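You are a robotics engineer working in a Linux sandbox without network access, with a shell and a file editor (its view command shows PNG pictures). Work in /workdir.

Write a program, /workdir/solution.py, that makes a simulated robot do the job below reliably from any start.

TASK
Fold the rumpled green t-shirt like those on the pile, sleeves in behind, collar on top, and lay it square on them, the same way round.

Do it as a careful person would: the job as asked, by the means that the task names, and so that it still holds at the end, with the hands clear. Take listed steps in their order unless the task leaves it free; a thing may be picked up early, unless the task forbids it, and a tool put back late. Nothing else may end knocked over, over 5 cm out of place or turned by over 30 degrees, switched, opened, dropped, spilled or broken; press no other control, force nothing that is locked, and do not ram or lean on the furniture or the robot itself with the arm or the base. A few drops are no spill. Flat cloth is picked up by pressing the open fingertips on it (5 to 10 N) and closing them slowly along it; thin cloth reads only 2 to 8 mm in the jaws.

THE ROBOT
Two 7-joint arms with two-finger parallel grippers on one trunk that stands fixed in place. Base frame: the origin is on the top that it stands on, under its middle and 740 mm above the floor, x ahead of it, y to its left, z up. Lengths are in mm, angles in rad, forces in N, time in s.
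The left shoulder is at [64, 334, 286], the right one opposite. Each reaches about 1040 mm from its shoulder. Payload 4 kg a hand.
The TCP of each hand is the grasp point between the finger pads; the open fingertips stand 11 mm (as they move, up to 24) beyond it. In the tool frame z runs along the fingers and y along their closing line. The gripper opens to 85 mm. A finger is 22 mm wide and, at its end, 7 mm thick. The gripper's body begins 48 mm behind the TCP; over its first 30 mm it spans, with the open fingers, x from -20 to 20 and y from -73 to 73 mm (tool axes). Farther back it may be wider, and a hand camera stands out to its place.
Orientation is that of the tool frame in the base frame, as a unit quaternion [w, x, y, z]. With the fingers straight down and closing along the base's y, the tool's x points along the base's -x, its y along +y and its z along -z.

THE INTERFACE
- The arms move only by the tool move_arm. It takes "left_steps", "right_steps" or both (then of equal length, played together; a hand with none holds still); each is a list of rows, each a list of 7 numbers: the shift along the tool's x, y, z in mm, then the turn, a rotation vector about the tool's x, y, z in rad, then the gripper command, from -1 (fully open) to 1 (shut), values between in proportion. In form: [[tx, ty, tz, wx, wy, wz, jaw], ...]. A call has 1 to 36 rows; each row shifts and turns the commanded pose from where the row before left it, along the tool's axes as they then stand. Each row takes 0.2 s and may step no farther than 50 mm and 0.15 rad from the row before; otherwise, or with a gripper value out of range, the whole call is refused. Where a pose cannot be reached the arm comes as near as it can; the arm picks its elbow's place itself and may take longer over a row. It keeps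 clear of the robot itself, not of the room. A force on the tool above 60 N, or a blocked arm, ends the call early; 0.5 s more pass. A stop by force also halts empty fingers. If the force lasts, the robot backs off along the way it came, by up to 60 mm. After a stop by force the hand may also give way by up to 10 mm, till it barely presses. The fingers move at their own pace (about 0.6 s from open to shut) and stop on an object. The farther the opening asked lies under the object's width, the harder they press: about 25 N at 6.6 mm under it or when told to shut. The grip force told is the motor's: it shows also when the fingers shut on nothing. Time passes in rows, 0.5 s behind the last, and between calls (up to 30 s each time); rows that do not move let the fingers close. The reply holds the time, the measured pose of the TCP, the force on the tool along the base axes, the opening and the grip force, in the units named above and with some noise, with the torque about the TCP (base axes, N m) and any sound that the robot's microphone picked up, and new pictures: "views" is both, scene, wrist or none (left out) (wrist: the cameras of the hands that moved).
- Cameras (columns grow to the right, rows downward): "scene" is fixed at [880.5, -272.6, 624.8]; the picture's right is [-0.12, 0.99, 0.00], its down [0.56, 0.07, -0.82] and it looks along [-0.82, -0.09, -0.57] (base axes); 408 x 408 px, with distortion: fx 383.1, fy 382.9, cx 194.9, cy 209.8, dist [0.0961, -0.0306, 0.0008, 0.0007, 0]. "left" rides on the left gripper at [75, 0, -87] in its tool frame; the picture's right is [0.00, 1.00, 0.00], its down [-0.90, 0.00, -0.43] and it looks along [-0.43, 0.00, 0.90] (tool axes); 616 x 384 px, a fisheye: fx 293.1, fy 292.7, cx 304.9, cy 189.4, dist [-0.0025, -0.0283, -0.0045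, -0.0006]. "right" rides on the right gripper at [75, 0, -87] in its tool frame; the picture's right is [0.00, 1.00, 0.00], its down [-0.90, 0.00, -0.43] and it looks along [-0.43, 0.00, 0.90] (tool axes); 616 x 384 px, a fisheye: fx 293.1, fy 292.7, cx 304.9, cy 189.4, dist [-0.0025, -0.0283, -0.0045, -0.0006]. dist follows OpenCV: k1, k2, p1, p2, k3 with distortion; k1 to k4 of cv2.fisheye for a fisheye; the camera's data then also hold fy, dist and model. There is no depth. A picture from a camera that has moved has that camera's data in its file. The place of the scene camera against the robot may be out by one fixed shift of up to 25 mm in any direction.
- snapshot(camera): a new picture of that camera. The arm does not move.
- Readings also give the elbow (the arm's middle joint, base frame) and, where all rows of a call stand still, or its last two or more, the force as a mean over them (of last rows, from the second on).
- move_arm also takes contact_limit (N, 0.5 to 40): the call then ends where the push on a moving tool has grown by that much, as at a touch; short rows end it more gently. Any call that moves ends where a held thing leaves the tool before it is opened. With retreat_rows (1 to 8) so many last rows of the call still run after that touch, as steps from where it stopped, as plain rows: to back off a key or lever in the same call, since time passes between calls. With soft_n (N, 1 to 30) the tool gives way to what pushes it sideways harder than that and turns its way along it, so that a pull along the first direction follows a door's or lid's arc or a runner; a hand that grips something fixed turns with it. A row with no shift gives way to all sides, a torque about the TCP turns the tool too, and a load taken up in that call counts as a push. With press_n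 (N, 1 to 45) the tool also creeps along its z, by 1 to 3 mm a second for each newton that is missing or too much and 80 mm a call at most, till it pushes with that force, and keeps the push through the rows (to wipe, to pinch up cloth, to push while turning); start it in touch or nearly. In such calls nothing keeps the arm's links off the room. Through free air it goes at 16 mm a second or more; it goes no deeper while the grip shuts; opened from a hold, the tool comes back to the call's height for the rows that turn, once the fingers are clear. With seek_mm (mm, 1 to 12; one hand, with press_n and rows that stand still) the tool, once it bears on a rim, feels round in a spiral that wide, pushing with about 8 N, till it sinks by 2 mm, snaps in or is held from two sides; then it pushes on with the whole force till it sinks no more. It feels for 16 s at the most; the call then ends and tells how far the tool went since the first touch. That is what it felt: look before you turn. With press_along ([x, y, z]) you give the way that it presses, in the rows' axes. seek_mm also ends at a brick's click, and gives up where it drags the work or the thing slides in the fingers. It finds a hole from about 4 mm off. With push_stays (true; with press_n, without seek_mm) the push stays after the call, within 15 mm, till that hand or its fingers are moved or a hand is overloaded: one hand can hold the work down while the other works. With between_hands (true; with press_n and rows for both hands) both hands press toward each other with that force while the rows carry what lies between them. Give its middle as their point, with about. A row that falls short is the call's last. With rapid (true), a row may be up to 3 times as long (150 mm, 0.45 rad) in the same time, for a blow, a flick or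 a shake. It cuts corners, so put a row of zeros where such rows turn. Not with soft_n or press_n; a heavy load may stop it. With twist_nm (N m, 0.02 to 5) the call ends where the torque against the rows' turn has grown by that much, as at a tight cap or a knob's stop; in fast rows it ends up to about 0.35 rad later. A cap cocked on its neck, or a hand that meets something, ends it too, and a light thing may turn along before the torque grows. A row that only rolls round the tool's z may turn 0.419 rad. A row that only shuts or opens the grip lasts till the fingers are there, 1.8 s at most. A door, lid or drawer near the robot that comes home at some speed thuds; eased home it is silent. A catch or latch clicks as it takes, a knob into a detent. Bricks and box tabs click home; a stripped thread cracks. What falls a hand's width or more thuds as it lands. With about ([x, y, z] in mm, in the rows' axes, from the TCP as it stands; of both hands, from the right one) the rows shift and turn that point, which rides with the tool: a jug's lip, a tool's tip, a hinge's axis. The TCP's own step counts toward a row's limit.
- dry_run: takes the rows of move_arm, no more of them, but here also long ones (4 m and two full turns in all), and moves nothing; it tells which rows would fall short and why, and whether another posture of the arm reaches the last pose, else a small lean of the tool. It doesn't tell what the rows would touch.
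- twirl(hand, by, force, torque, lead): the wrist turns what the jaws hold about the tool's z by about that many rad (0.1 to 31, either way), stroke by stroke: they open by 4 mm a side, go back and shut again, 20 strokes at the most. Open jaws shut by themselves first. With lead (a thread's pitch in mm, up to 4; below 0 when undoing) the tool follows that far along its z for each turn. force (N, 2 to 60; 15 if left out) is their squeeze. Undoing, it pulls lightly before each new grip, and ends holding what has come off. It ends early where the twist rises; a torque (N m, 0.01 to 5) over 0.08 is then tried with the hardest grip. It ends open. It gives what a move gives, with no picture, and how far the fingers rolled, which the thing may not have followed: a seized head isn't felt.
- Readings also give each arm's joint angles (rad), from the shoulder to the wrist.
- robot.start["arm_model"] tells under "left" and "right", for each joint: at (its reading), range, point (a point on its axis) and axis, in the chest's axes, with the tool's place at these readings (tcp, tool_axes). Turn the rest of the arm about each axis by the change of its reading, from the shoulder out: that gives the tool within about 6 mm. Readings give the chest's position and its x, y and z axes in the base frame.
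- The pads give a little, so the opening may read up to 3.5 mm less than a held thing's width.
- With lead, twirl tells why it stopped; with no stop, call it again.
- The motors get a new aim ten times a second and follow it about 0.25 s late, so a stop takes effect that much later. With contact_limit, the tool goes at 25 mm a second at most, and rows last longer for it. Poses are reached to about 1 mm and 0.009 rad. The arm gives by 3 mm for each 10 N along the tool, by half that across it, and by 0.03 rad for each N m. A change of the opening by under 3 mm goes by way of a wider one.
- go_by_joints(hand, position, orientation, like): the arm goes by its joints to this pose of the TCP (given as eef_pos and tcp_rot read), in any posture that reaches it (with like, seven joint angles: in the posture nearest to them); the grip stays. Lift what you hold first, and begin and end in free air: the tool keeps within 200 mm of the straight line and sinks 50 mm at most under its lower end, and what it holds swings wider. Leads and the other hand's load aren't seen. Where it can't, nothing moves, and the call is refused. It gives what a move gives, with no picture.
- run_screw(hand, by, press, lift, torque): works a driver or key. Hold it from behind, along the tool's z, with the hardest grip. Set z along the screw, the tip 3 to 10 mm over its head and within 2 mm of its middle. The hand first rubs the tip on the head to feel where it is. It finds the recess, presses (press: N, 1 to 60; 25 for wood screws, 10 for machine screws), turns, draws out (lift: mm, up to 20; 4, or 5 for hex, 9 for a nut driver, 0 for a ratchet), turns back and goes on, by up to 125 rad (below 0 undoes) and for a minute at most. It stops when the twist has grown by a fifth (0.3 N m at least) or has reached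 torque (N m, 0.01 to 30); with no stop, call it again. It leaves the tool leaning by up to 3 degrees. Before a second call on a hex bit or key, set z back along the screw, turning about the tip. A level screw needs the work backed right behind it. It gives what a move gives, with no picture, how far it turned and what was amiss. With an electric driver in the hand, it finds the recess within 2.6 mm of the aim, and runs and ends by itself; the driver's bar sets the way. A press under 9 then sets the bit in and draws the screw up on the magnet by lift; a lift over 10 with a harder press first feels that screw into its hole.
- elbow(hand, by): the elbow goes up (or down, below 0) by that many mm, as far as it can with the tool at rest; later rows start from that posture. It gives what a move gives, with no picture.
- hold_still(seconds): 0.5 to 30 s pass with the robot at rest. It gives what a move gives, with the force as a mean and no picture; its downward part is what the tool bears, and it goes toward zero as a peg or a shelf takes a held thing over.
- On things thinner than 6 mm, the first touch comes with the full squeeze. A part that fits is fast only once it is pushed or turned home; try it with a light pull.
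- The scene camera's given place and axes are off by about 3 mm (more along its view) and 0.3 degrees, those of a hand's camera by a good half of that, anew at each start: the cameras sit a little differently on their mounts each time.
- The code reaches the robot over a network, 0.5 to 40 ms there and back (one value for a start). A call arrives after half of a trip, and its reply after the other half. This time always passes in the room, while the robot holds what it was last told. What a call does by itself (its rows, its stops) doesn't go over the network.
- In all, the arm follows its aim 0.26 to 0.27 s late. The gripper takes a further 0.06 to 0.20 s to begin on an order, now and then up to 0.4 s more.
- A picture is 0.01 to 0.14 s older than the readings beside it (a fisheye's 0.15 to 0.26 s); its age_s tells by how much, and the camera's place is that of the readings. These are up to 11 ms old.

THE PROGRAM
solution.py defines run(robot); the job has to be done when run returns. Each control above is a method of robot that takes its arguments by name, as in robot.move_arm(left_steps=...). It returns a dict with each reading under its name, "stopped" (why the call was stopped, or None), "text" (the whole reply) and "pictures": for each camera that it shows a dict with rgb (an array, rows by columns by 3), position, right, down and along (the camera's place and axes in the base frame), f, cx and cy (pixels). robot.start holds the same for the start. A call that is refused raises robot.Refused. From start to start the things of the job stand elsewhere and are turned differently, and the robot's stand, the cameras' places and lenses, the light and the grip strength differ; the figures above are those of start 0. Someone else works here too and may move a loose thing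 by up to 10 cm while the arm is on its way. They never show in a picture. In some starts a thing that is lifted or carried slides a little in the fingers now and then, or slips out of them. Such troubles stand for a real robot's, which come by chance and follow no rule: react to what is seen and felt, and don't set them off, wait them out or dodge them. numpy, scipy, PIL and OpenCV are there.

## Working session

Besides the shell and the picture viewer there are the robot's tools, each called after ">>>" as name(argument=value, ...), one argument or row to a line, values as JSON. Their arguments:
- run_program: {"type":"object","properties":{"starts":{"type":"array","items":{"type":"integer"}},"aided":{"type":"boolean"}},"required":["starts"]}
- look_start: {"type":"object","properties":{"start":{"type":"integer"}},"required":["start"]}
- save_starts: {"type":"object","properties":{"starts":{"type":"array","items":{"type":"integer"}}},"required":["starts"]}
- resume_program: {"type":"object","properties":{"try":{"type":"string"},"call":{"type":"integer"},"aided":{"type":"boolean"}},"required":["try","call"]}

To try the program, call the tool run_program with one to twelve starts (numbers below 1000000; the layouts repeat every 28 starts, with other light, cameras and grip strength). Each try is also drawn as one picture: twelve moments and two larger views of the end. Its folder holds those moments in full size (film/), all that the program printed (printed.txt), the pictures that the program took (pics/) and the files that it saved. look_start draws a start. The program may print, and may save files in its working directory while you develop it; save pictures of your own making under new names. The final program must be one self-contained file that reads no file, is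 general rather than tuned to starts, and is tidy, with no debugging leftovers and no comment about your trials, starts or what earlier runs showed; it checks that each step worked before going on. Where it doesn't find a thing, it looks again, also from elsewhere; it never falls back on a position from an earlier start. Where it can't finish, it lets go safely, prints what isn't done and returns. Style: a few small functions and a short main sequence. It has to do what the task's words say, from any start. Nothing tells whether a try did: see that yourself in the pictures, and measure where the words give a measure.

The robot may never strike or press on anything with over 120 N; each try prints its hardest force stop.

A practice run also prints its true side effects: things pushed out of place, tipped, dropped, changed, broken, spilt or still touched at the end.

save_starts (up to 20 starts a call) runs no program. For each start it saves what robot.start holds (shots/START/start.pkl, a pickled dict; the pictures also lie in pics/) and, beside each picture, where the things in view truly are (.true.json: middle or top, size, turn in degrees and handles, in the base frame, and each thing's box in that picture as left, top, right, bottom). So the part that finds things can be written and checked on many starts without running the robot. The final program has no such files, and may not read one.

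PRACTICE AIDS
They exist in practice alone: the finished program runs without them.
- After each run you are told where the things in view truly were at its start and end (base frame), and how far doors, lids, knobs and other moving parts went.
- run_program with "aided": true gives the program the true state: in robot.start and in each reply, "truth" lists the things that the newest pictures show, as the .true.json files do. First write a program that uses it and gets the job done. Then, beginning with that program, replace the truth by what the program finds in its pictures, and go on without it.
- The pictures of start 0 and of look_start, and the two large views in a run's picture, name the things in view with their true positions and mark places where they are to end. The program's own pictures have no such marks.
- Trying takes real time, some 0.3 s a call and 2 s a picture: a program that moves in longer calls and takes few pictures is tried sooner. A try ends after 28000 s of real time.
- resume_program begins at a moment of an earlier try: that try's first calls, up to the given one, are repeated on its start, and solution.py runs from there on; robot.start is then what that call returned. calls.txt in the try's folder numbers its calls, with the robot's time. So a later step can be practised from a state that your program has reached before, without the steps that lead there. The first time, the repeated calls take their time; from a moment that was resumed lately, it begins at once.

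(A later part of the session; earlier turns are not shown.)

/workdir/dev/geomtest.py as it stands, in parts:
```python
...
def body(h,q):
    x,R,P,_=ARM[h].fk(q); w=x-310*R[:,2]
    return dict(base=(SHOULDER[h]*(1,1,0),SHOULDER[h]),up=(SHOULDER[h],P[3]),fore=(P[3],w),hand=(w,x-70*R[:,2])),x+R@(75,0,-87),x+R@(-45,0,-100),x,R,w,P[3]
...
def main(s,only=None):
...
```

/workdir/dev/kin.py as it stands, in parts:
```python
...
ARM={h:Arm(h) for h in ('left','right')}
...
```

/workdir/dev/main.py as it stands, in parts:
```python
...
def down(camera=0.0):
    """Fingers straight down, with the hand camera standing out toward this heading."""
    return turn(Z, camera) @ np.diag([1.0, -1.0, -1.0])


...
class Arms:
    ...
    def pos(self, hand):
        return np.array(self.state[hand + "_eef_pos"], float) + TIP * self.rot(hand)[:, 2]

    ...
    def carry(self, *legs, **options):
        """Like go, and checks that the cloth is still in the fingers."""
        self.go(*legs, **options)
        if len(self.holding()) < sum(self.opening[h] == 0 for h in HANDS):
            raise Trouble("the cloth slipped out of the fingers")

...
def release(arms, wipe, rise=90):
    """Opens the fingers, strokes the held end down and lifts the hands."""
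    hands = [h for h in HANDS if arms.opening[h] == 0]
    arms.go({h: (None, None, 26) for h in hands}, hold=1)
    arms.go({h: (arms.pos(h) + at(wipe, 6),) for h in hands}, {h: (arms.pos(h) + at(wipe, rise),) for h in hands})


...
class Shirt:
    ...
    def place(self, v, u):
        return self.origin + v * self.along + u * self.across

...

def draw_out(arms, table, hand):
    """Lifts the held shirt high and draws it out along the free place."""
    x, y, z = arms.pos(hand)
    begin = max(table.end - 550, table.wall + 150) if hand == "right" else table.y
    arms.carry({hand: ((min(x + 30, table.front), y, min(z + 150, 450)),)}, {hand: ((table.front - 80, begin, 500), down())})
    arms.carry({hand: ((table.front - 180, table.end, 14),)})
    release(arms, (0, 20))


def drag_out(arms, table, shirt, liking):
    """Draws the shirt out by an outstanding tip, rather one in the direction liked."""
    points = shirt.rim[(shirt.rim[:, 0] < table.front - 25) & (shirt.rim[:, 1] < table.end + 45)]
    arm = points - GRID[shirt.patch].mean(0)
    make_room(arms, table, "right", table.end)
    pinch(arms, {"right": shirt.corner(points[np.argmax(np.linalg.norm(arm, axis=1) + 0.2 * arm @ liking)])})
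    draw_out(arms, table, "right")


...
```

```bash
cd /workdir && cat dev/dbg.py dev/mk.sh dev/gt.sh dev/geomtest.py
```

```text
# ---- development hooks ----
import time as _time, os as _os, pickle as _pickle, traceback as _tb
np.set_printoptions(precision=1, suppress=True, linewidth=200)
_START = int(_os.path.basename(_os.getcwd()).split('start')[-1]) if 'start' in _os.path.basename(_os.getcwd()) else -1
class _Spy:
    def __init__(self, robot):
        self._r = robot; self.start = robot.start; self.Refused = robot.Refused; self.log = open('moves.txt', 'w'); self.n = 0; self.clock = robot.start['clock']
    def __getattr__(self, name):
        def call(**kw):
            t = _time.time()
            if name == 'move_arm' and 'views' not in kw:
                st = _D.get('step')
                if 'contact_limit' in kw: kw['views'] = 'scene'
                elif st == 'lay_on_pile' and (kw.get('left_steps') or [[0]])[-1][-1] > -0.9: kw['views'] = 'both'
                elif st == 'fold_far_side' and 'press_n' not in kw and (kw.get('left_steps') or [[0]])[-1][-1] > 0.9: kw['views'] = 'both'
            try:
                s = getattr(self._r, name)(**kw)
            except self._r.Refused as e:
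                self.n += 1; print('  REFUSED', self.n, name, kw.get('hand'), kw.get('position'), e); raise
            self.n += 1; self.clock = s.get('clock', self.clock)
            if name != 'snapshot':
                hs = [h for h in HANDS if h + '_steps' in kw or kw.get('hand') == h]
                line = '%d %s %s rt%.0f t%.1f %s ' % (self.n, name[:5], len(kw.get('left_steps', kw.get('right_steps', []))), _time.time() - t, s['clock'], 'STOP ' + s['stopped'][:70] if s['stopped'] else '')
                line += ' '.join('%s %s w%.1f F%s q%s e%s' % (h[0], np.round(s[h + '_eef_pos']).astype(int), s[h + '_gripper_width'], np.array(s[h + '_ft_force']), np.array(s[h + '_joint angles']), np.round(s[h + '_elbow']).astype(int)) for h in hs)
                for l in s['text'].splitlines():
                    if 'out of reach' in l or 'sound' in l or 'heard' in l or 'slip' in l:
                        line += '\n   ! ' + l; print('  !', self.n, l)
                if s['stopped'] and 'as much as was asked' not in s['stopped']: print('  STOP', self.n, s['stopped'])
                self.log.write(line + '\n'); self.log.flush()
            return s
        return call
_D = dict(n=0, im=None, spy=None, name='')
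def _px(p):
    return np.rint((np.asarray(p)[..., 1::-1] - CORNER[::-1]) / CELL * 2).astype(np.int32)
def _save():
    im, cy = _D['im'], _D['cy']
    c = int((cy - CORNER[1]) / CELL * 2); c = min(max(c, 380), im.shape[1] - 380)
    cv2.imwrite(_D['name'], im[80:660, c - 380:c + 380, ::-1])
def _new(view, name, cy):
    _D['n'] += 1
    _D.update(im=cv2.resize(view.rgb, None, fx=2, fy=2, interpolation=cv2.INTER_CUBIC), name='v%02d_%s.png' % (_D['n'], name), cy=cy)
_Shirt_init = Shirt.__init__
def _shirt_init(self, view, patch, folds):
    _Shirt_init(self, view, patch, folds)
    _new(view, 'shirt%d' % folds, GRID[patch].mean(0)[1])
    for p in _px(self.origin + self.outline @ axes(self.angle)): cv2.circle(_D['im'], tuple(map(int, p)), 1, (255, 0, 255), -1)
    _save()
    print('[%d] %s %.0fk miss %.1f/%.0f/%.0f ang %.0f print %d' % (_D['spy'].n, _D['name'][:-4], area(patch) / 1000, self.miss, self.side_miss, self.hem_miss, np.degrees(self.angle), len(self.print) * 4), end='')
Shirt.__init__ = _shirt_init
_packets = packets
def packets(view):
    ps = _packets(view); keep = dict(_D)
    if _D.get('quiet'): return ps
    _new(view, 'pile', ps[0].middle[1] if ps else 300)
    for p in ps:
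        cv2.polylines(_D['im'], [_px(cv2.boxPoints(cv2.minAreaRect(GRID[p.patch].astype(np.float32))))], True, (255, 0, 255), 1)
        print('[%d] %s' % (_D['spy'].n, _D['name'][:-4]), p.middle, 'out %.1f' % np.degrees(angle_of(-p.toward_collar)), p.size, 'print', p.print.mean(0), len(p.print) * 4)
    _save(); keep['n'] = _D['n']; _D.update(keep)
    return ps
_find_shirt = find_shirt
def find_shirt(arms, table):
    _D['quiet'] = True; was = table.pile.middle
    try: return _find_shirt(arms, table)
    finally:
        _D['quiet'] = False
        if np.linalg.norm(table.pile.middle - was) > 15: print('  pile followed to', table.pile.middle, table.pile.size)
_pinch = pinch
def pinch(arms, grips, *a, **k):
    if _D['im'] is not None:
        for h, g in grips.items():
            cv2.arrowedLine(_D['im'], tuple(map(int, _px(g.point - (0 if g.tilt else g.way * g.opening / 2)))), tuple(map(int, _px(g.point + g.way * g.opening * (1 if g.tilt else .5)))), (255, 0, 0) if h == 'left' else (0, 128, 255), 2)
        _save()
    try:
        return _pinch(arms, grips, *a, **k)
    finally:
        print('', ' '.join('%s(%.0f,%.0f) w%.1f' % (h[0], *g.point, arms.width(h)) for h, g in grips.items()))
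_next_step = next_step
def next_step(*a):
    s = _next_step(*a); _D['step'] = s[0].__name__; print('  ->', _D['step'], end=''); return s
_run = run
def run(robot):
    _D['spy'] = _Spy(robot)
    try:
        _run(_D['spy'])
    except Exception:
        print(_tb.format_exc()[-700:])
#!/bin/bash
cd /workdir; cat dev/main.py dev/dbg.py "$@" > solution.py; python3 -c "import runpy; runpy.run_path('solution.py')" && echo ok
#!/bin/bash
cd /workdir; (python3 dev/geomtest.py $1 $(seq 0 13) > /tmp/g1.txt & python3 dev/geomtest.py $1 $(seq 14 27) > /tmp/g2.txt; wait; cat /tmp/g1.txt /tmp/g2.txt | grep -v survey | cut -c1-150 | awk '/^[0-9]/{h=$0; gsub(/ /,"",h); h=$1" "$2$3$4; next}{print h, $0}')
# runs the motion functions on the Fake robot with ideal shirts, for all layouts; reports clearances
import sys,glob,json,pickle; sys.path.insert(0,'/workdir/dev')
from fake import *
exec(open('/workdir/dev/main.py').read())
np.set_printoptions(precision=2,suppress=True,linewidth=200)
FRONT={4:387,24:437,26:437}
WALL={**{s:-470 for s in range(28)},**{s:-420 for s in (1,4,15,21,24,26)},10:-570,0:-670,13:-670,**{s:-770 for s in (6,8,12,16,17,20,25)}}
def truth(s):
    T={}
    for f in glob.glob(f'/workdir/shots/{s}/pics/*.true.json'):
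        for t in json.load(open(f))['things']: T[(t['name'],round(t['centre'][2]/20) if 'fold' in t['name'] else 0)]=t
    return T
PILES={1:(310,429,10),2:(327,453,11),3:(307,368,-25),4:(135,515,21),5:(286,414,10),6:(222,158,10),7:(315,450,-8),8:(226,149,5),9:(288,501,19),10:(292,341,-24),11:(334,398,6),12:(283,143,-27),13:(260,132,-4),14:(280,446,28),15:(295,402,4),16:(255,128,14),17:(340,76,-6),18:(279,445,-1),19:(292,473,11),20:(237,117,-24),21:(238,542,-15),22:(305,362,-21),23:(292,416,-10),24:(231,522,28),25:(236,87,-22),26:(168,536,-18),27:(288,416,32),0:(257,152,11)}
def poly(points):
    m=np.zeros(GRID.shape[:2],np.uint8); cv2.fillPoly(m,[np.rint((np.array(points)-CORNER)/CELL)[:,::-1].astype(np.int32)],1); return m>0
class V: pale=np.zeros(GRID.shape[:2],bool)
def segd(a,b,c,d):
    t=np.linspace(0,1,14)[:,None]; return np.linalg.norm((a+t*(b-a))[:,None]-(c+t*(d-c))[None],axis=-1).min()
def body(h,q):
    x,R,P,_=ARM[h].fk(q); w=x-310*R[:,2]
    return dict(base=(SHOULDER[h]*(1,1,0),SHOULDER[h]),up=(SHOULDER[h],P[3]),fore=(P[3],w),hand=(w,x-70*R[:,2])),x+R@(75,0,-87),x+R@(-45,0,-100),x,R,w,P[3]
def report(name,F,i0,wall):
    tr=F.trace[i0:]; aa=(1e9,''); cam=1e9; wl=(1e9,''); pole=1e9; jm=0; own=1e9
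    for t in tr:
        L,Rr=body('left',t['left']),body('right',t['right'])
        for k,a in L[0].items():
            for m,b in Rr[0].items(): aa=min(aa,(segd(*a,*b),k+'-'+m))
        for A,B in ((L,Rr),(Rr,L)):
            cam=min(cam,np.linalg.norm(A[1]-B[2])-40,np.linalg.norm(A[1]-B[1])-50,segd(A[1],A[1],*B[0]['hand'])-65)
            for k in ('fore','hand'): pole=min(pole,segd(*A[0][k],np.zeros(3),np.array([0,0,900.])))
            own=min(own,segd(*A[0]['hand'],*A[0]['base']),segd(A[1],A[1],*A[0]['base'])+20)
        wl=min(wl,(Rr[5][1]-50-wall,'wr'),(Rr[6][1]-55-wall,'el'),(Rr[1][1]-25-wall,'ca'),(Rr[3][1]-40-wall,'tc'))
    ex=min(body('left',t['left'])[6][0] for t in tr); q=np.array([[t[h] for h in HANDS] for t in tr])
    print('  %-15s n%3d arm %4.0f %-10s cam %4.0f wall %4.0f %s pole %4.0f own %4.0f ex %4.0f q6 %.2f L q3 %.1f q7 %.1f..%.1f  R q3 %.1f q7 %.1f..%.1f'%(name,len(tr),aa[0],aa[1],cam,*wl,pole,own,ex,abs(q[:,:,5]).max(),abs(q[:,0,2]).max(),q[:,0,6].min(),q[:,0,6].max(),abs(q[:,1,2]).max(),q[:,1,6].min(),q[:,1,6].max()))
def shirt_at(folds,x,y):
    return Shirt(V,poly(np.array([x,y])+outline(folds)@axes(np.pi/2)),folds)
_Table=Table
PILES.update({4:(143,523,21),21:(242,550,-15),24:(241,527,28),26:(170,540,-14),10:(294,345,-22),14:(284,450,28),25:(241,87,-18)})
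def main(s,only=None):
    global Table,lies_square
    S=pickle.load(open(f'/workdir/shots/{s}/start.pkl','rb'))
    F=Fake({h:S[h+'_joint angles'] for h in HANDS}); mv=F.move_arm
    def move(**kw):
        if 'contact_limit' in kw: kw={k:v[:1] if k.endswith('steps') else v for k,v in kw.items()}
        return mv(**kw)
    F.move_arm=move; A=Arms(F)
    x,y,a=PILES[s]; d=axes(np.radians(a)); pile=Packet(np.array([x,y],float),-d[0],None,poly((x,y)+np.array([(110,94),(110,-94),(-110,-94),(-110,94)])@d),None)
    T=_Table.__new__(_Table); T.front,T.wall=FRONT.get(s,487),WALL[s]; T.near=max(T.front-350,75.); T.set_pile(pile); T.follow_pile=lambda p:True
    def Table(p): pass
    def lies_square(arms,table): return look_at_pile(arms,table)
    print(s,PILES[s],T.front,T.wall,T.y)
    heap=[t for (n,_),t in truth(s).items() if 'fold' not in n][0]['centre']
    fy=max(min(T.y,-160),T.wall+290)
    steps=[('survey',lambda:survey(A)),
      ('drag_out',lambda:drag_out(A,T,Shirt(V,poly(np.array(heap[:2])+[(100,-50),(70,70),(-80,108),(-60,-90)]),0),Y[:2])),
      ('open_out',lambda:open_out(A,T,Shirt(V,poly(np.array([T.front-180,T.end+20])+[(20,0),(150,-280),(80,-460),(-50,-280),(-20,0)]),0))),
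      ('turn_over',lambda:turn_over(A,T,shirt_at(0,T.near+150,T.y-215))),
      ('near',lambda:fold_near_side(A,T,shirt_at(0,T.near+150,T.y-215))),
      ('far',lambda:fold_far_side(A,T,shirt_at(1,T.near+112,fy-220))),
      ('pile',lambda:lay_on_pile(A,T,shirt_at(2,T.near+112,fy-220))),
      ('back',lambda:(make_room(A,T,'left',T.y),pinch(A,{'left':Grip(pile.middle,Y[:2],60,0)},level=47),draw_out(A,T,'left')))]
    for name,f in steps:
        if only and name not in only+['survey']: continue
        i0=len(F.trace)
        try:
            if name not in('survey','end'): look(A,T.y+150,T.y-150)
            f()
        except Trouble as e:
            print('   TROUBLE',name,A.state['text'].strip(),A.pos('left'),A.pos('right'),F.q); A.opening={h:85 for h in HANDS}
        report(name,F,i0,T.wall)
    return F
if __name__=='__main__':
    only=[a for a in sys.argv[1:] if not a.isdigit()]
    for s in map(int,[a for a in sys.argv[1:] if a.isdigit()]): main(s,only)
```

```bash
cd /workdir && sed -n 315,412p dev/main.py; cat dev/fake.py; cat dev/percall.py
```

```text
    x, y = GRID[:, 0, 0], GRID[0, :, 1]
    front = first_rise(np.ma.median(bare[x > 250][:, np.abs(y - 50) < 300], axis=1).filled(np.nan), x[x > 250])
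    rows = bare[(x > 180) & (x < front - 10)][:, y < -250]
    return front, first_rise(np.ma.median(rows, axis=0).filled(np.nan)[::-1], y[y < -250][::-1])


def print_on(view, patch):
    """The cells of the pale print that lie within a patch's hull."""
    hull = np.zeros(patch.shape, np.uint8)
    cv2.fillConvexPoly(hull, cv2.convexHull(np.argwhere(patch)[:, ::-1].astype(np.int32)), 1)
    return view.pale & ndimage.binary_erosion(hull, iterations=8)


def packets(view):
    """The folded shirts in view that lie print up, the one that shows most of its print first."""
    found = []
    for patch in view.patches():
        pale = GRID[print_on(view, patch)]
        if 25000 < area(patch) < 70000 and len(pale) * CELL ** 2 > 400:
            middle, size, degrees = cv2.minAreaRect(GRID[patch].astype(np.float32))
            along = heading(np.radians(degrees) + (np.pi / 2 if size[0] < size[1] else 0))
            along *= np.sign((middle - pale.mean(0)) @ along) or 1
            found.append(Packet(np.array(middle), along, np.sort(size), patch, pale))
    return sorted(found, key=lambda packet: -len(packet.print))


def outline(folds):
    """The outline of the shirt with none, the near one or both of its sides folded in."""
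    points = np.vstack([HALF_OUTLINE, HALF_OUTLINE[::-1] * (1, -1)])
    points[:, 1] = np.clip(points[:, 1], -90 if folds > 0 else -999, 90 if folds > 1 else 999)
    return resampled(points, 12.0)


def axes(angle):
    """The directions along and across a shirt; across is away from the robot when the collar is to its left."""
    return np.array([heading(angle), heading(angle - np.pi / 2)])


class Shirt:
    """The shirt as it lies: its patch, and the pose in which its outline best follows the patch's rim."""

    def __init__(self, view, patch, folds):
        self.patch, self.rim, self.depth = patch, rim(patch), depth_in(patch)
        self.print = GRID[view.pale & patch & (self.depth > 12)]
        self.face_up = len(self.print) * CELL ** 2 > 800
        self.misses = np.minimum(np.abs(self.depth), 20) + 0.1 * np.clip(self.depth, 0, 100)
        self.outline = outline(folds)
        angles = np.pi / 2 + np.arange(-0.6, 0.61, 0.1) if folds else np.arange(0, 6.28, 0.1)
        coarse = sorted((self.fit(GRID[patch].mean(0), a, 96, 8) for a in angles), key=lambda c: c[0])[:6]
        fine = (self.fit(p, a + d, 10, 2) for _, a, p in coarse for d in np.arange(-0.06, 0.07, 0.015))
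        self.miss, self.angle, centre = min(fine, key=lambda c: c[0])
        self.along, self.across = axes(self.angle)
        self.origin = centre - self.outline.mean(0) @ axes(self.angle)
        v, u = self.outline.T
        misses = np.minimum(np.abs(sample(self.depth, self.origin + self.outline @ axes(self.angle))), 40)
        self.side_miss, self.hem_miss = misses[(u > 30) & (v > 30)].mean(), misses[(v < 5) & (u > -90)].mean()

    def fit(self, centre, angle, reach, step):
        middle = self.outline.mean(0)
        shifts = centre + np.stack(np.mgrid[-reach:reach + 1:step, -reach:reach + 1:step], -1).reshape(-1, 2)
        costs = sample(self.misses, shifts[:, None] + (self.outline - middle) @ axes(angle)).mean(1)
        if self.face_up:
            off = np.linalg.norm(shifts + (PRINT_PLACE - middle) @ axes(angle) - self.print.mean(0), axis=1)
            costs += 0.05 * np.clip(off - 35, 0, 200)
        return costs.min(), angle, shifts[costs.argmin()]

    def place(self, v, u):
        return self.origin + v * self.along + u * self.across

    def local(self, points):
        return (points - self.origin) @ axes(self.angle).T

    def ends(self, u):
        """Where the cloth begins and ends along the line at this distance from its middle."""
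        return self.span(1, u)

    def sides(self, v):
        """Where the cloth begins and ends across the line at this distance from its hem."""
        return self.span(0, v)

    def span(self, axis, value):
        points = self.local(GRID[self.patch])
        found = points[np.abs(points[:, axis] - value) < 6, 1 - axis]
        if not len(found):
            raise Trouble("the shirt does not lie as its outline says")
        return found.min(), found.max()

    def nearest(self, point, depth, front):
        """The nearest place that is this deep in the cloth and on the table."""
        points = GRID[(self.depth >= depth) & (GRID[..., 0] < front - 34)]
        return points[np.argmin(np.linalg.norm(points - point, axis=1))]

    def corner(self, tip, depth=34):
        """A grip on a corner or lobe of the rim."""
        near = GRID[self.patch & (np.linalg.norm(GRID - tip, axis=-1) < 60)]
        way = unit(tip - near.mean(0))
        return Grip(tip - depth * way, way, depth + 10, 0.1)

import sys, glob, numpy as np
sys.path.insert(0,'/workdir/dev')
from kin import ARM, Rot
from geo import load
H=('left','right')
def ik(A,p,R,q,w=300.,lam=2e-3,W=np.ones(7),bias=0.0):
    q=np.array(q,float)
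    for _ in range(30):
        x,X,P,Z=A.fk(q)
        e=np.r_[(p-x)/w,Rot.from_matrix(R@X.T).as_rotvec()]
        if np.abs(e).max()<1e-3: break
        J=np.vstack([np.cross(Z,x-P).T/w,Z.T]); free=np.ones(7)
        for k in range(3):
            Jf=J*free*W
            dq=free*W*(Jf.T@np.linalg.solve(Jf@Jf.T+lam*np.eye(6),e))
            hit=((q+dq<A.rng[:,0])&(q<=A.rng[:,0]+1e-6))|((q+dq>A.rng[:,1])&(q>=A.rng[:,1]-1e-6))
            if not (hit&(free>0)).any(): break
            free=free*~hit
        dq*=min(1,0.2/max(np.abs(dq).max(),1e-9)); q=np.clip(q+dq,A.rng[:,0],A.rng[:,1])
    x,X=A.fk(q)[:2]
    return q,np.linalg.norm(p-x),Rot.from_matrix(R@X.T).magnitude()
class Fake:
    class Refused(Exception): pass
    def __init__(s,q,pics=None,**kw):
        s.q={h:np.array(q[h],float) for h in H}; s.w={h:85. for h in H}; s.clock=0; s.kw=kw; s.trace=[]
        s.pics={c:sorted(glob.glob(f'{pics}/*_{c}.png'))[1:] for c in H+('scene',)} if pics else None
        s.start=s.reply()
    def pic(s,c): return load(s.pics[c].pop(0)[:-4]) if s.pics and s.pics[c] else None
    def reply(s,cams=(),text=''):
        d=dict(clock=s.clock,stopped=None,text=text,pictures={c:s.pic(c) for c in cams})
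        for h in H:
            x,X,P,Z=ARM[h].fk(s.q[h])
            d.update({h+'_eef_pos':x,h+'_tcp_rot':np.roll(Rot.from_matrix(X).as_quat(),1),h+'_gripper_width':max(s.w[h],3),h+'_ft_force':np.zeros(3),h+'_joint angles':s.q[h].copy(),h+'_elbow':P[3]})
        return d
    def snapshot(s,camera): return s.reply([camera])
    def go_by_joints(s,hand,position,orientation,like):
        q0=s.q[hand]; q1=ik(ARM[hand],np.array(position,float),Rot.from_quat(np.roll(orientation,-1)).as_matrix(),like)[0]; s.clock+=4
        for f in np.linspace(0,1,8): s.q[hand]=q0+f*(q1-q0); s.trace.append({h:s.q[h].copy() for h in H})
        return s.reply()
    def elbow(s,hand,by):
        A=ARM[hand]; q=s.q[hand]; p,R=A.fk(q)[:2]
        for _ in range(80):
            x,X,P,Z=A.fk(q); J=np.vstack([np.cross(Z,x-P).T/300,Z.T]); n=np.linalg.svd(J)[2][-1]
            c=[ik(A,p,R,q+d*n) for d in (0.06,-0.06)]; c=[k for k in c if k[1]<2 and k[2]<0.01]
            if not c: break
            b=max(c,key=lambda k:A.fk(k[0])[2][3][2])[0]
            if A.fk(b)[2][3][2]<P[3][2]+0.05: break
            q=b; s.q[hand]=q; s.trace.append({h:s.q[h].copy() for h in H})
        return s.reply()
    def move_arm(s,left_steps=None,right_steps=None,views=None,**opt):
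        rows={h:r for h,r in zip(H,(left_steps,right_steps)) if r}; cmd={h:ARM[h].fk(s.q[h])[:2] for h in rows}; text=''
        n=len(next(iter(rows.values()))); assert 1<=n<=36
        for i in range(n):
            for h in rows:
                r=np.array(rows[h][i]); p,R=cmd[h]
                assert np.linalg.norm(r[:3])<=50 and np.linalg.norm(r[3:6])<=0.15 and abs(r[6])<=1+1e-9, r
                for f in (0.5,1):
                    c=(p+R@r[:3]*f,R@Rot.from_rotvec(r[3:6]*f).as_matrix()); s.q[h],e,a=ik(ARM[h],*c,s.q[h],**s.kw)
                cmd[h]=c; s.w[h]=(1-r[6])*42.5
                if e>8 or a>0.06: text+=f'{h} out of reach row {i} {e:.0f} {a:.2f}\n'
            s.trace.append({h:s.q[h].copy() for h in H}); s.clock+=0.2
            if text: break
        s.clock+=0.5
        return s.reply({'wrist':list(rows),'both':list(rows)+['scene'],'scene':['scene']}.get(views,()),text)
if __name__=='__main__':
    import os,re,runpy
    for run in sys.argv[1:]:
        d=os.path.abspath(run); os.makedirs('/tmp/fk',exist_ok=True); os.chdir('/tmp/fk')
        g=runpy.run_path(d+'/solution.py'); Rd=g['down']()
        q={'left':ik(ARM['left'],np.array([370,-102,440]),Rd,[0.9,0.6,-0.2,0.7,0.1,1.9,-1.])[0],'right':ik(ARM['right'],np.array([370,-400,447]),Rd,[0.5,0,0.7,1.4,0,1.7,0.2])[0]}
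        g['run'](Fake(q,d+'/pics'))
        for a,b in zip([l for l in open(d+'/moves.txt') if l[0]!=' '],[l for l in open('moves.txt') if l[0]!=' ']):
            print(a.split()[0],' | '.join(x+' / '+y for x,y in zip(re.findall(r'q\[(.*?)\]',a),re.findall(r'q\[(.*?)\]',b))))
        os.chdir('/workdir')
import sys; args=sys.argv[1:]; sys.argv=['x']
exec(open('/workdir/dev/geomtest.py').read().split("if __name__")[0])
_go,_travel=Arms.go,Arms.travel
def wrapcall(f,name):
    def g(self,*a,**k):
        i=len(self.robot.trace)
        try: return f(self,*a,**k)
        finally:
            print(np.round(self.pos('left')).astype(int),np.round(self.pos('right')).astype(int),end=''); report(name,self.robot,i,-9999)
    return g
Arms.go,Arms.travel=wrapcall(_go,'go'),wrapcall(_travel,'travel')
main(int(args[1]),[args[0]])
```

```bash
cd /workdir && time dev/gt.sh drag_out
```

```text
0 (257,152,11)   drag_out        n 85 arm  311 hand-hand  cam  254 wall  111 tc pole  247 own  220 ex  167 q6 1.89 L q3 0.0 q7 -0.8..0.0  R q3 0.7 q7 -0.8..0.6
1 (310,429,10)   drag_out        n 85 arm  242 up-fore    cam  244 wall   28 el pole  187 own  347 ex  139 q6 1.89 L q3 0.0 q7 -0.5..0.0  R q3 0.4 q7 -1.1..-0.1
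2 (327,453,11)   drag_out        n 86 arm  242 up-hand    cam  244 wall   56 el pole  184 own  287 ex  139 q6 1.88 L q3 0.0 q7 -0.5..0.0  R q3 0.5 q7 -1.1..0.0
3 (307,368,-25)   drag_out        n 84 arm  273 up-fore    cam  244 wall   56 el pole  176 own  297 ex  155 q6 1.88 L q3 0.0 q7 -0.5..0.0  R q3 0.5 q7 -1.0..0.0
4 (143,523,21)   drag_out        n 85 arm  159 up-fore    cam  244 wall  -35 el pole  139 own  307 ex  139 q6 1.90 L q3 0.0 q7 -0.5..0.0  R q3 0.4 q7 -1.3..-0.3
5 (286,414,10)   drag_out        n 86 arm  245 up-fore    cam  244 wall   69 el pole  176 own  339 ex  141 q6 1.88 L q3 0.0 q7 -0.5..0.0  R q3 0.5 q7 -1.1..0.0
6 (222,158,10)   drag_out        n 87 arm  311 hand-hand  cam  254 wall  148 tc pole  260 own  154 ex  168 q6 1.89 L q3 0.0 q7 -0.8..0.0  R q3 0.6 q7 -0.9..0.8
7 (315,450,-8)   drag_out        n 86 arm  242 up-fore    cam  244 wall   64 el pole  185 own  317 ex  139 q6 1.88 L q3 0.0 q7 -0.5..0.0  R q3 0.5 q7 -1.1..0.0
8 (226,149,5)   drag_out        n 86 arm  311 hand-hand  cam  254 wall  148 tc pole  286 own  174 ex  168 q6 1.88 L q3 0.0 q7 -0.8..0.0  R q3 0.4 q7 -1.2..0.9
9 (288,501,19)   drag_out        n 86 arm  242 up-fore    cam  244 wall   76 el pole  201 own  331 ex  139 q6 1.88 L q3 0.0 q7 -0.5..0.0  R q3 0.4 q7 -1.2..0.0
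10 (294,345,-22)   drag_out        n 87 arm  283 up-fore    cam  244 wall  114 wr pole  204 own  291 ex  158 q6 1.90 L q3 0.0 q7 -0.6..0.0  R q3 0.6 q7 -1.1..0.3
11 (334,398,6)   drag_out        n 85 arm  247 up-hand    cam  244 wall   58 el pole  187 own  284 ex  143 q6 1.88 L q3 0.0 q7 -0.5..0.0  R q3 0.5 q7 -1.1..0.0
12 (283,143,-27)   drag_out        n 86 arm  304 hand-fore  cam  257 wall  112 tc pole  282 own  175 ex  165 q6 1.87 L q3 0.0 q7 -0.9..0.0  R q3 0.3 q7 -1.1..0.9
13 (260,132,-4)   drag_out        n 85 arm  313 hand-hand  cam  256 wall  111 tc pole  223 own  200 ex  167 q6 1.90 L q3 0.0 q7 -0.8..0.0  R q3 0.9 q7 -0.7..0.7
14 (284,450,28)   drag_out        n 86 arm  242 up-fore    cam  244 wall   71 el pole  194 own  324 ex  139 q6 1.88 L q3 0.0 q7 -0.5..0.0  R q3 0.4 q7 -1.2..0.0
15 (295,402,4)   drag_out        n 85 arm  245 up-fore    cam  244 wall   11 el pole  152 own  304 ex  142 q6 1.89 L q3 0.0 q7 -0.5..0.0  R q3 0.5 q7 -1.1..-0.1
16 (255,128,14)   drag_out        n 86 arm  304 hand-fore  cam  257 wall  112 tc pole  282 own  162 ex  165 q6 1.88 L q3 0.0 q7 -0.9..0.0  R q3 0.4 q7 -1.0..0.9
17 (340,76,-6)   drag_out        n 85 arm  320 hand-hand  cam  262 wall  112 tc pole  276 own  226 ex  165 q6 1.88 L q3 0.0 q7 -0.9..0.0  R q3 0.5 q7 -0.9..0.8
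18 (279,445,-1)   drag_out        n 87 arm  242 up-hand    cam  244 wall   54 el pole  147 own  311 ex  139 q6 1.88 L q3 0.0 q7 -0.5..0.0  R q3 0.6 q7 -1.1..0.0
19 (292,473,11)   drag_out        n 87 arm  242 up-fore    cam  244 wall   64 el pole  166 own  328 ex  139 q6 1.88 L q3 0.0 q7 -0.5..0.0  R q3 0.6 q7 -1.1..0.0
20 (237,117,-24)   drag_out        n 86 arm  318 hand-hand  cam  261 wall  112 tc pole  265 own  179 ex  165 q6 1.89 L q3 0.0 q7 -0.9..0.0  R q3 0.7 q7 -0.7..0.9
21 (242,550,-15)   drag_out        n 85 arm  242 up-fore    cam  244 wall   19 el pole  172 own  322 ex  139 q6 1.89 L q3 0.0 q7 -0.5..0.0  R q3 0.5 q7 -1.1..-0.1
22 (305,362,-21)   drag_out        n 85 arm  274 up-fore    cam  244 wall   64 el pole  177 own  326 ex  155 q6 1.88 L q3 0.0 q7 -0.5..0.0  R q3 0.5 q7 -1.0..0.0
23 (292,416,-10)   drag_out        n 87 arm  244 up-fore    cam  244 wall   65 el pole  165 own  332 ex  141 q6 1.88 L q3 0.0 q7 -0.5..0.0  R q3 0.6 q7 -1.1..0.0
24 (241,527,28)   drag_out        n 86 arm  199 up-hand    cam  244 wall    0 el pole  145 own  339 ex  139 q6 1.88 L q3 0.0 q7 -0.5..0.0  R q3 0.5 q7 -1.2..-0.2
25 (241,87,-18)   drag_out        n 85 arm  321 hand-hand  cam  264 wall  112 tc pole  274 own  195 ex  165 q6 1.87 L q3 0.0 q7 -0.9..0.0  R q3 0.3 q7 -1.0..0.9
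26 (170,540,-14)   drag_out        n 86 arm  199 up-fore    cam  244 wall    2 el pole  148 own  346 ex  139 q6 1.88 L q3 0.0 q7 -0.5..0.0  R q3 0.5 q7 -1.2..-0.2
27 (288,416,32)   drag_out        n 86 arm  254 up-fore    cam  244 wall   55 el pole  151 own  310 ex  147 q6 1.88 L q3 0.0 q7 -0.5..0.0  R q3 0.6 q7 -1.1..0.0
real	0m26.219s
user	0m48.781s
sys	0m0.709s
```

```bash
cd /workdir && cat dev/kin.py | head -40; cat > /tmp/tr.py <<'E'
import sys; args=sys.argv[1:]; sys.argv=['x']
exec(open('/workdir/dev/geomtest.py').read().split("if __name__")[0])
F=main(int(args[1]),[args[0]])
for t in F.trace[-60:]:
    b=body('right',t['right']); print(b[3].round(),b[5].round(),b[6].round(),t['right'])
print(ARM['right'].rng.T)
E
python3 /tmp/tr.py drag_out 4
```

```text
import pickle, numpy as np
from scipy.spatial.transform import Rotation as Rot
from scipy.optimize import least_squares
import sys; sys.path.insert(0,'/workdir/dev')
from base import down, turn
S=pickle.load(open('/workdir/shots/0/start.pkl','rb'))
CH=np.array([0,0,285.8])
def rod(a,t):
    K=np.array([[0,-a[2],a[1]],[a[2],0,-a[0]],[-a[1],a[0],0]])
    return np.eye(3)+np.sin(t)*K+(1-np.cos(t))*K@K
class Arm:
    def __init__(s,h):
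        m=S['arm_model'][h]; s.at=np.array(m['at']); s.rng=np.array(m['range']); s.pt=np.array(m['point'])+CH
        s.ax=np.array(m['axis']); s.ax/=np.linalg.norm(s.ax,axis=1,keepdims=True); s.tcp=np.array(m['tcp'])+CH; s.R=np.array(m['tool_axes']).T
    def fk(s,q):
        R=np.eye(3); t=np.zeros(3); P=[];Z=[]
        for i in range(7):
            P.append(R@s.pt[i]+t); Z.append(R@s.ax[i])
            r=rod(s.ax[i],q[i]-s.at[i]); t=R@(s.pt[i]-r@s.pt[i])+t; R=R@r
        return R@s.tcp+t,R@s.R,np.array(P),np.array(Z)
    def ik(s,p,R,q0,it=60):
        q=np.array(q0,float)
        for _ in range(it):
            x,X,P,Z=s.fk(q)
            e=np.r_[(p-x)/300,Rot.from_matrix(R@X.T).as_rotvec()]
            if np.abs(e).max()<1e-3: break
            J=np.vstack([np.cross(Z,x-P).T/300,Z.T])
            free=np.ones(7,bool)
            for k in range(3):
                Jf=J*free
                dq=Jf.T@np.linalg.solve(Jf@Jf.T+2e-3*np.eye(6),e)
                hit=((q+dq<s.rng[:,0])&(q<=s.rng[:,0]+1e-6))|((q+dq>s.rng[:,1])&(q>=s.rng[:,1]-1e-6))
                if not (hit&free).any(): break
                free&=~hit
            dq*=min(1,0.3/max(np.abs(dq).max(),1e-9))
            q=np.clip(q+dq,s.rng[:,0],s.rng[:,1])
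        x,X,P,Z=s.fk(q)
        return q,np.linalg.norm(p-x),Rot.from_matrix(R@X.T).magnitude()
    def path(s,poses,q0=None):
        q=s.at if q0 is None else q0
4 (143, 523, 21) 387 -420 -60.0
  survey          n 30 arm  326 fore-fore  cam  224 wall   13 el pole  153 own  224 ex  120 q6 1.84 L q3 0.4 q7 -0.1..2.3  R q3 1.8 q7 -2.3..-0.4
  drag_out        n 85 arm  159 up-fore    cam  244 wall  -35 el pole  139 own  307 ex  139 q6 1.90 L q3 0.0 q7 -0.5..0.0  R q3 0.4 q7 -1.3..-0.3
[ 443. -210.  424.] [ 480. -210.  732.] [ 182. -301.  688.] [ 0.28  0.3   0.    1.13 -0.03  1.83 -0.28]
[ 443. -210.  424.] [ 480. -210.  732.] [ 182. -301.  688.] [ 0.28  0.3   0.    1.13 -0.03  1.83 -0.28]
[ 433. -155.  378.] [ 465. -145.  686.] [ 181. -281.  686.] [ 0.43  0.32  0.    1.25 -0.01  1.68 -0.34]
[ 411. -104.  333.] [435. -85. 641.] [ 177. -260.  684.] [ 0.58  0.33  0.    1.38  0.01  1.53 -0.39]
[377. -60. 288.] [392. -34. 597.] [ 170. -240.  682.] [ 0.73  0.34  0.    1.5   0.03  1.39 -0.45]
[333. -25. 245.] [338.   5. 554.] [ 158. -220.  680.] [ 0.88  0.36  0.    1.63  0.05  1.24 -0.51]
[282.  -0. 205.] [277.  30. 513.] [ 144. -202.  678.] [ 1.02  0.37  0.    1.75  0.07  1.09 -0.56]
[227.  12. 168.] [213.  40. 476.] [ 126. -186.  676.] [ 1.17  0.38  0.    1.88  0.09  0.95 -0.62]
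[171.  12. 134.] [150.  35. 442.] [ 105. -173.  674.] [ 1.32  0.4   0.    2.    0.12  0.8  -0.68]
[171.  11. 104.] [150.  34. 412.] [ 110. -150.  663.] [ 1.33  0.46  0.01  2.04  0.12  0.71 -0.69]
[171.  11.  74.] [150.  34. 382.] [ 115. -126.  650.] [ 1.33  0.52  0.01  2.07  0.13  0.61 -0.7 ]
[171.  12.  31.] [150.  35. 340.] [121. -90. 626.] [ 1.34  0.63  0.03  2.09  0.14  0.48 -0.72]
[171.  12.  31.] [150.  35. 340.] [121. -90. 626.] [ 1.34  0.63  0.03  2.09  0.14  0.48 -0.72]
[171.  12.  31.] [150.  35. 340.] [121. -90. 626.] [ 1.34  0.63  0.03  2.09  0.14  0.48 -0.72]
[171.  12.  31.] [150.  35. 340.] [121. -90. 626.] [ 1.34  0.63  0.03  2.09  0.14  0.48 -0.72]
[171.  12.  31.] [150.  35. 340.] [121. -90. 626.] [ 1.34  0.63  0.03  2.09  0.14  0.48 -0.72]
[173.  10.  31.] [152.  33. 339.] [122. -91. 627.] [ 1.34  0.63  0.03  2.1   0.15  0.48 -0.72]
[175.   8.  31.] [154.  31. 339.] [123. -92. 627.] [ 1.33  0.63  0.03  2.1   0.15  0.47 -0.71]
[176.   5.  31.] [156.  29. 339.] [125. -93. 627.] [ 1.33  0.62  0.03  2.11  0.15  0.47 -0.71]
[178.   3.  31.] [158.  27. 339.] [126. -93. 628.] [ 1.32  0.62  0.03  2.11  0.15  0.46 -0.71]
[180.   1.  30.] [159.  24. 339.] [127. -94. 628.] [ 1.31  0.62  0.03  2.12  0.15  0.46 -0.7 ]
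[182.  -1.  30.] [161.  22. 339.] [129. -95. 628.] [ 1.31  0.62  0.03  2.12  0.15  0.46 -0.7 ]
[184.  -3.  30.] [163.  20. 339.] [130. -96. 628.] [ 1.3   0.62  0.03  2.13  0.16  0.45 -0.69]
[186.  -5.  30.] [165.  18. 338.] [131. -97. 629.] [ 1.3   0.62  0.03  2.13  0.16  0.45 -0.69]
[186.  -5.  30.] [165.  18. 338.] [131. -97. 629.] [ 1.3   0.62  0.03  2.13  0.16  0.45 -0.69]
[193.  -5.  67.] [172.  18. 376.] [ 129. -130.  649.] [ 1.26  0.53  0.01  2.1   0.15  0.57 -0.65]
[201.  -5. 105.] [180.  18. 413.] [ 125. -161.  666.] [ 1.24  0.45 -0.    2.06  0.14  0.69 -0.61]
[208.  -5. 142.] [187.  18. 451.] [ 119. -188.  678.] [ 1.21  0.37 -0.01  2.    0.13  0.81 -0.58]
[216.  -5. 180.] [195.  18. 488.] [ 113. -212.  686.] [ 1.19  0.31 -0.01  1.94  0.11  0.94 -0.54]
[225. -31. 214.] [204. -12. 523.] [ 101. -252.  697.] [ 1.15  0.21  0.01  1.95  0.1   1.01 -0.54]
[234. -58. 249.] [213. -41. 558.] [  86. -289.  704.] [ 1.12  0.11  0.04  1.94  0.09  1.1  -0.53]
[242. -85. 283.] [221. -71. 592.] [  70. -322.  706.] [ 1.08  0.03  0.07  1.92  0.08  1.2  -0.53]
[ 251. -111.  318.] [ 230. -101.  627.] [  55. -350.  706.] [ 1.04 -0.05  0.11  1.88  0.08  1.3  -0.52]
[ 260. -138.  352.] [ 238. -131.  661.] [  40. -371.  704.] [ 1.01 -0.11  0.15  1.82  0.09  1.4  -0.51]
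[ 269. -164.  386.] [ 246. -160.  695.] [  28. -387.  701.] [ 0.97 -0.16  0.19  1.75  0.09  1.5  -0.49]
[ 278. -191.  421.] [ 253. -190.  730.] [  18. -396.  699.] [ 0.94 -0.19  0.24  1.66  0.1   1.61 -0.48]
[ 287. -217.  455.] [ 261. -219.  764.] [  12. -400.  698.] [ 0.9  -0.21  0.29  1.56  0.1   1.71 -0.45]
[ 296. -244.  490.] [ 268. -249.  798.] [  10. -398.  698.] [ 0.87 -0.21  0.35  1.44  0.11  1.8  -0.42]
[ 305. -271.  524.] [ 275. -278.  832.] [  13. -391.  699.] [ 0.84 -0.19  0.42  1.31  0.1   1.9  -0.38]
[ 299. -239.  494.] [ 270. -246.  802.] [  12. -394.  699.] [ 0.86 -0.19  0.34  1.42  0.09  1.81 -0.49]
[ 292. -208.  463.] [ 266. -214.  772.] [  16. -391.  700.] [ 0.88 -0.18  0.28  1.52  0.08  1.72 -0.59]
[ 286. -177.  433.] [ 262. -183.  742.] [  24. -384.  702.] [ 0.9  -0.16  0.22  1.6   0.07  1.62 -0.68]
[ 280. -145.  402.] [ 258. -151.  712.] [  35. -373.  704.] [ 0.93 -0.12  0.17  1.67  0.06  1.53 -0.76]
[ 274. -114.  372.] [ 253. -119.  681.] [  48. -356.  706.] [ 0.96 -0.07  0.12  1.72  0.05  1.43 -0.84]
[268. -83. 342.] [249. -87. 651.] [  63. -335.  707.] [ 0.99 -0.01  0.09  1.76  0.04  1.34 -0.91]
[262. -52. 311.] [245. -56. 621.] [  79. -309.  706.] [ 1.02  0.07  0.05  1.78  0.04  1.25 -0.98]
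[256. -20. 281.] [241. -24. 591.] [  95. -279.  702.] [ 1.06  0.15  0.03  1.79  0.03  1.17 -1.04]
[250.  11. 251.] [237.   8. 560.] [ 109. -246.  695.] [ 1.1   0.23  0.01  1.78  0.03  1.1  -1.1 ]
[244.  42. 220.] [232.  40. 530.] [ 122. -211.  685.] [ 1.13  0.32  0.    1.76  0.03  1.03 -1.15]
[238.  74. 190.] [228.  71. 500.] [ 132. -175.  670.] [ 1.17  0.42 -0.    1.73  0.03  0.98 -1.19]
[231. 105. 159.] [224. 103. 469.] [ 140. -139.  652.] [ 1.2   0.52 -0.01  1.68  0.03  0.94 -1.23]
[225. 136. 129.] [220. 135. 439.] [ 146. -104.  630.] [ 1.23  0.61 -0.01  1.61  0.03  0.91 -1.26]
[219. 167.  99.] [215. 167. 409.] [149. -70. 605.] [ 1.26  0.71 -0.01  1.53  0.02  0.89 -1.28]
[213. 199.  68.] [211. 198. 378.] [151. -39. 576.] [ 1.28  0.81 -0.01  1.44  0.02  0.89 -1.3 ]
[207. 230.  38.] [207. 230. 348.] [152. -10. 543.] [ 1.31  0.91 -0.01  1.33  0.01  0.9  -1.32]
[207. 230.  38.] [207. 230. 348.] [152. -10. 543.] [ 1.31  0.91 -0.01  1.33  0.01  0.9  -1.32]
[207. 230.  38.] [207. 230. 348.] [152. -10. 543.] [ 1.31  0.91 -0.01  1.33  0.01  0.9  -1.32]
[207. 250.  44.] [207. 250. 354.] [151.  -2. 533.] [ 1.32  0.94 -0.01  1.24  0.01  0.96 -1.33]
[207. 250.  86.] [207. 250. 396.] [147. -16. 552.] [ 1.32  0.89 -0.01  1.21  0.01  1.05 -1.33]
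[207. 250. 128.] [207. 250. 438.] [144. -29. 568.] [ 1.32  0.84 -0.01  1.16  0.01  1.14 -1.32]
[[-3.05 -2.2  -3.05  0.03 -3.05 -2.04 -3.05]
 [ 3.05  2.2   3.05  2.53  3.05  2.04  3.05]]
```

```bash
cd /workdir && cp dev/main.py dev/main_024.py && python3 - <<'E'
import re
s=open('dev/main.py').read()
old=s[s.index('def draw_out'):s.index('def drag_out')]
new='''def draw_out(arms, table, hand):
    """Lifts the held shirt high and draws it out along the free place."""
    x, y, z = arms.pos(hand)
    begin = max(table.end - 550, table.wall + 150) if hand == "right" else table.y
    arms.carry({hand: ((min(x + 30, table.front), y, min(z + 150, 450)),)}, {hand: ((450, (y + begin) / 2, 420),)},
               {hand: ((450, begin, 500), down())}, {hand: ((table.front - 80, begin, 500),)})
    arms.carry({hand: ((table.front - 180, table.end, 14),)})
    release(arms, (0, 20))


'''
open('dev/main.py','w').write(s.replace(old,new))
E
python3 dev/geomtest.py drag_out 4 24 26 15 21 1 3 13 | grep -v survey; python3 /tmp/tr.py drag_out 4 | tail -42 | head -30
```

```text
4 (143, 523, 21) 387 -420 -60.0
  drag_out        n 94 arm  159 up-fore    cam  244 wall  -13 el pole  139 own  338 ex  139 q6 1.90 L q3 0.0 q7 -0.5..0.0  R q3 0.4 q7 -1.4..0.3
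24 (241, 527, 28) 437 -420 -60.0
  drag_out        n 93 arm  199 up-fore    cam  244 wall   14 el pole  145 own  371 ex  139 q6 1.88 L q3 0.0 q7 -0.5..0.0  R q3 0.4 q7 -1.3..0.2
26 (170, 540, -14) 437 -420 -60.0
  drag_out        n 92 arm  199 up-fore    cam  244 wall   15 el pole  148 own  371 ex  139 q6 1.88 L q3 0.0 q7 -0.5..0.0  R q3 0.4 q7 -1.3..0.2
15 (295, 402, 4) 487 -420 -60.0
  drag_out        n 89 arm  245 up-fore    cam  244 wall   42 el pole  152 own  305 ex  142 q6 1.89 L q3 0.0 q7 -0.5..0.0  R q3 0.4 q7 -1.1..0.3
21 (242, 550, -15) 487 -420 -60.0
  drag_out        n 89 arm  242 up-fore    cam  244 wall   41 el pole  172 own  323 ex  139 q6 1.88 L q3 0.0 q7 -0.5..0.0  R q3 0.4 q7 -1.1..0.3
1 (310, 429, 10) 487 -420 -60.0
  drag_out        n 90 arm  242 up-fore    cam  244 wall   41 el pole  189 own  356 ex  139 q6 1.88 L q3 0.0 q7 -0.5..0.0  R q3 0.3 q7 -1.2..0.3
3 (307, 368, -25) 487 -470 -64.0
  drag_out        n 88 arm  273 up-fore    cam  244 wall   82 el pole  176 own  298 ex  155 q6 1.88 L q3 0.0 q7 -0.5..0.0  R q3 0.5 q7 -1.1..0.4
13 (260, 132, -4) 487 -670 -270.0
  drag_out        n 89 arm  313 hand-hand  cam  256 wall  111 tc pole  239 own  200 ex  167 q6 1.90 L q3 0.0 q7 -0.8..0.0  R q3 0.8 q7 -0.8..0.8
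[241. -19. 209.] [221.   4. 518.] [ 112. -234.  692.] [ 1.12  0.26  0.01  1.9   0.11  1.02 -0.45]
[267. -34. 239.] [247. -11. 547.] [ 110. -251.  696.] [ 1.06  0.22  0.03  1.84  0.1   1.11 -0.35]
[293. -49. 268.] [273. -26. 576.] [ 108. -264.  699.] [ 1.    0.19  0.05  1.78  0.09  1.19 -0.26]
[319. -63. 297.] [298. -40. 606.] [ 108. -272.  700.] [ 0.95  0.18  0.08  1.7   0.09  1.28 -0.16]
[345. -78. 327.] [324. -55. 635.] [ 110. -276.  700.] [ 0.89  0.17  0.11  1.61  0.08  1.37 -0.07]
[371. -93. 356.] [350. -69. 664.] [ 116. -276.  699.] [0.84 0.18 0.14 1.5  0.07 1.46 0.02]
[ 397. -107.  385.] [376. -84. 694.] [ 125. -273.  698.] [0.79 0.2  0.17 1.38 0.07 1.55 0.11]
[ 423. -122.  415.] [402. -99. 723.] [ 138. -267.  695.] [0.73 0.24 0.2  1.25 0.05 1.64 0.19]
[ 448. -136.  444.] [ 428. -113.  752.] [ 157. -260.  689.] [0.67 0.28 0.22 1.09 0.04 1.75 0.27]
[ 448. -159.  457.] [ 426. -141.  766.] [ 149. -271.  693.] [0.64 0.25 0.25 1.09 0.02 1.76 0.21]
[ 448. -181.  471.] [ 424. -169.  779.] [ 142. -280.  695.] [ 0.61  0.23  0.28  1.08 -0.    1.78  0.15]
[ 448. -204.  484.] [ 422. -196.  793.] [ 136. -287.  698.] [ 0.58  0.2   0.32  1.07 -0.02  1.8   0.09]
[ 448. -226.  497.] [ 418. -223.  806.] [ 131. -294.  699.] [ 0.54  0.18  0.35  1.05 -0.04  1.83  0.03]
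[ 447. -248.  510.] [ 415. -250.  819.] [ 127. -300.  700.] [ 0.5   0.17  0.38  1.02 -0.06  1.85 -0.02]
[ 447. -270.  524.] [ 410. -276.  832.] [ 125. -304.  701.] [ 0.46  0.16  0.42  0.99 -0.08  1.88 -0.08]
[ 412. -270.  524.] [ 377. -277.  832.] [  92. -319.  705.] [ 0.51  0.07  0.4   1.09 -0.04  1.87 -0.13]
[ 376. -271.  524.] [ 343. -277.  832.] [  60. -337.  707.] [ 0.55 -0.01  0.36  1.17  0.    1.87 -0.19]
[ 340. -271.  524.] [ 309. -277.  832.] [  32. -355.  705.] [ 0.58 -0.09  0.32  1.25  0.04  1.88 -0.25]
[ 305. -271.  524.] [ 275. -278.  832.] [   5. -374.  701.] [ 0.6  -0.17  0.27  1.31  0.06  1.9  -0.32]
[ 299. -239.  494.] [ 270. -246.  802.] [   4. -378.  700.] [ 0.63 -0.18  0.19  1.42  0.05  1.81 -0.43]
[ 292. -208.  463.] [ 266. -214.  772.] [   7. -378.  701.] [ 0.66 -0.17  0.11  1.51  0.05  1.71 -0.54]
[ 286. -177.  433.] [ 262. -183.  742.] [  15. -374.  702.] [ 0.69 -0.15  0.05  1.59  0.04  1.62 -0.63]
[ 280. -145.  402.] [ 258. -151.  712.] [  28. -365.  704.] [ 0.72 -0.11 -0.01  1.66  0.03  1.53 -0.73]
[ 274. -114.  372.] [ 253. -119.  681.] [  44. -352.  706.] [ 0.75 -0.06 -0.07  1.71  0.03  1.43 -0.82]
[268. -83. 342.] [249. -87. 651.] [  63. -335.  707.] [ 0.79 -0.   -0.11  1.75  0.04  1.34 -0.91]
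[262. -52. 311.] [245. -56. 621.] [  84. -312.  706.] [ 0.83  0.07 -0.15  1.77  0.05  1.26 -1.  ]
[256. -20. 281.] [241. -24. 591.] [ 105. -285.  702.] [ 0.88  0.15 -0.18  1.78  0.07  1.17 -1.08]
[250.  11. 251.] [237.   8. 560.] [ 124. -253.  695.] [ 0.93  0.24 -0.2   1.78  0.09  1.1  -1.16]
[244.  42. 220.] [232.  40. 530.] [ 141. -219.  684.] [ 0.98  0.34 -0.2   1.76  0.11  1.04 -1.23]
[238.  74. 190.] [228.  71. 500.] [ 155. -183.  669.] [ 1.03  0.43 -0.2   1.72  0.13  0.98 -1.28]
```

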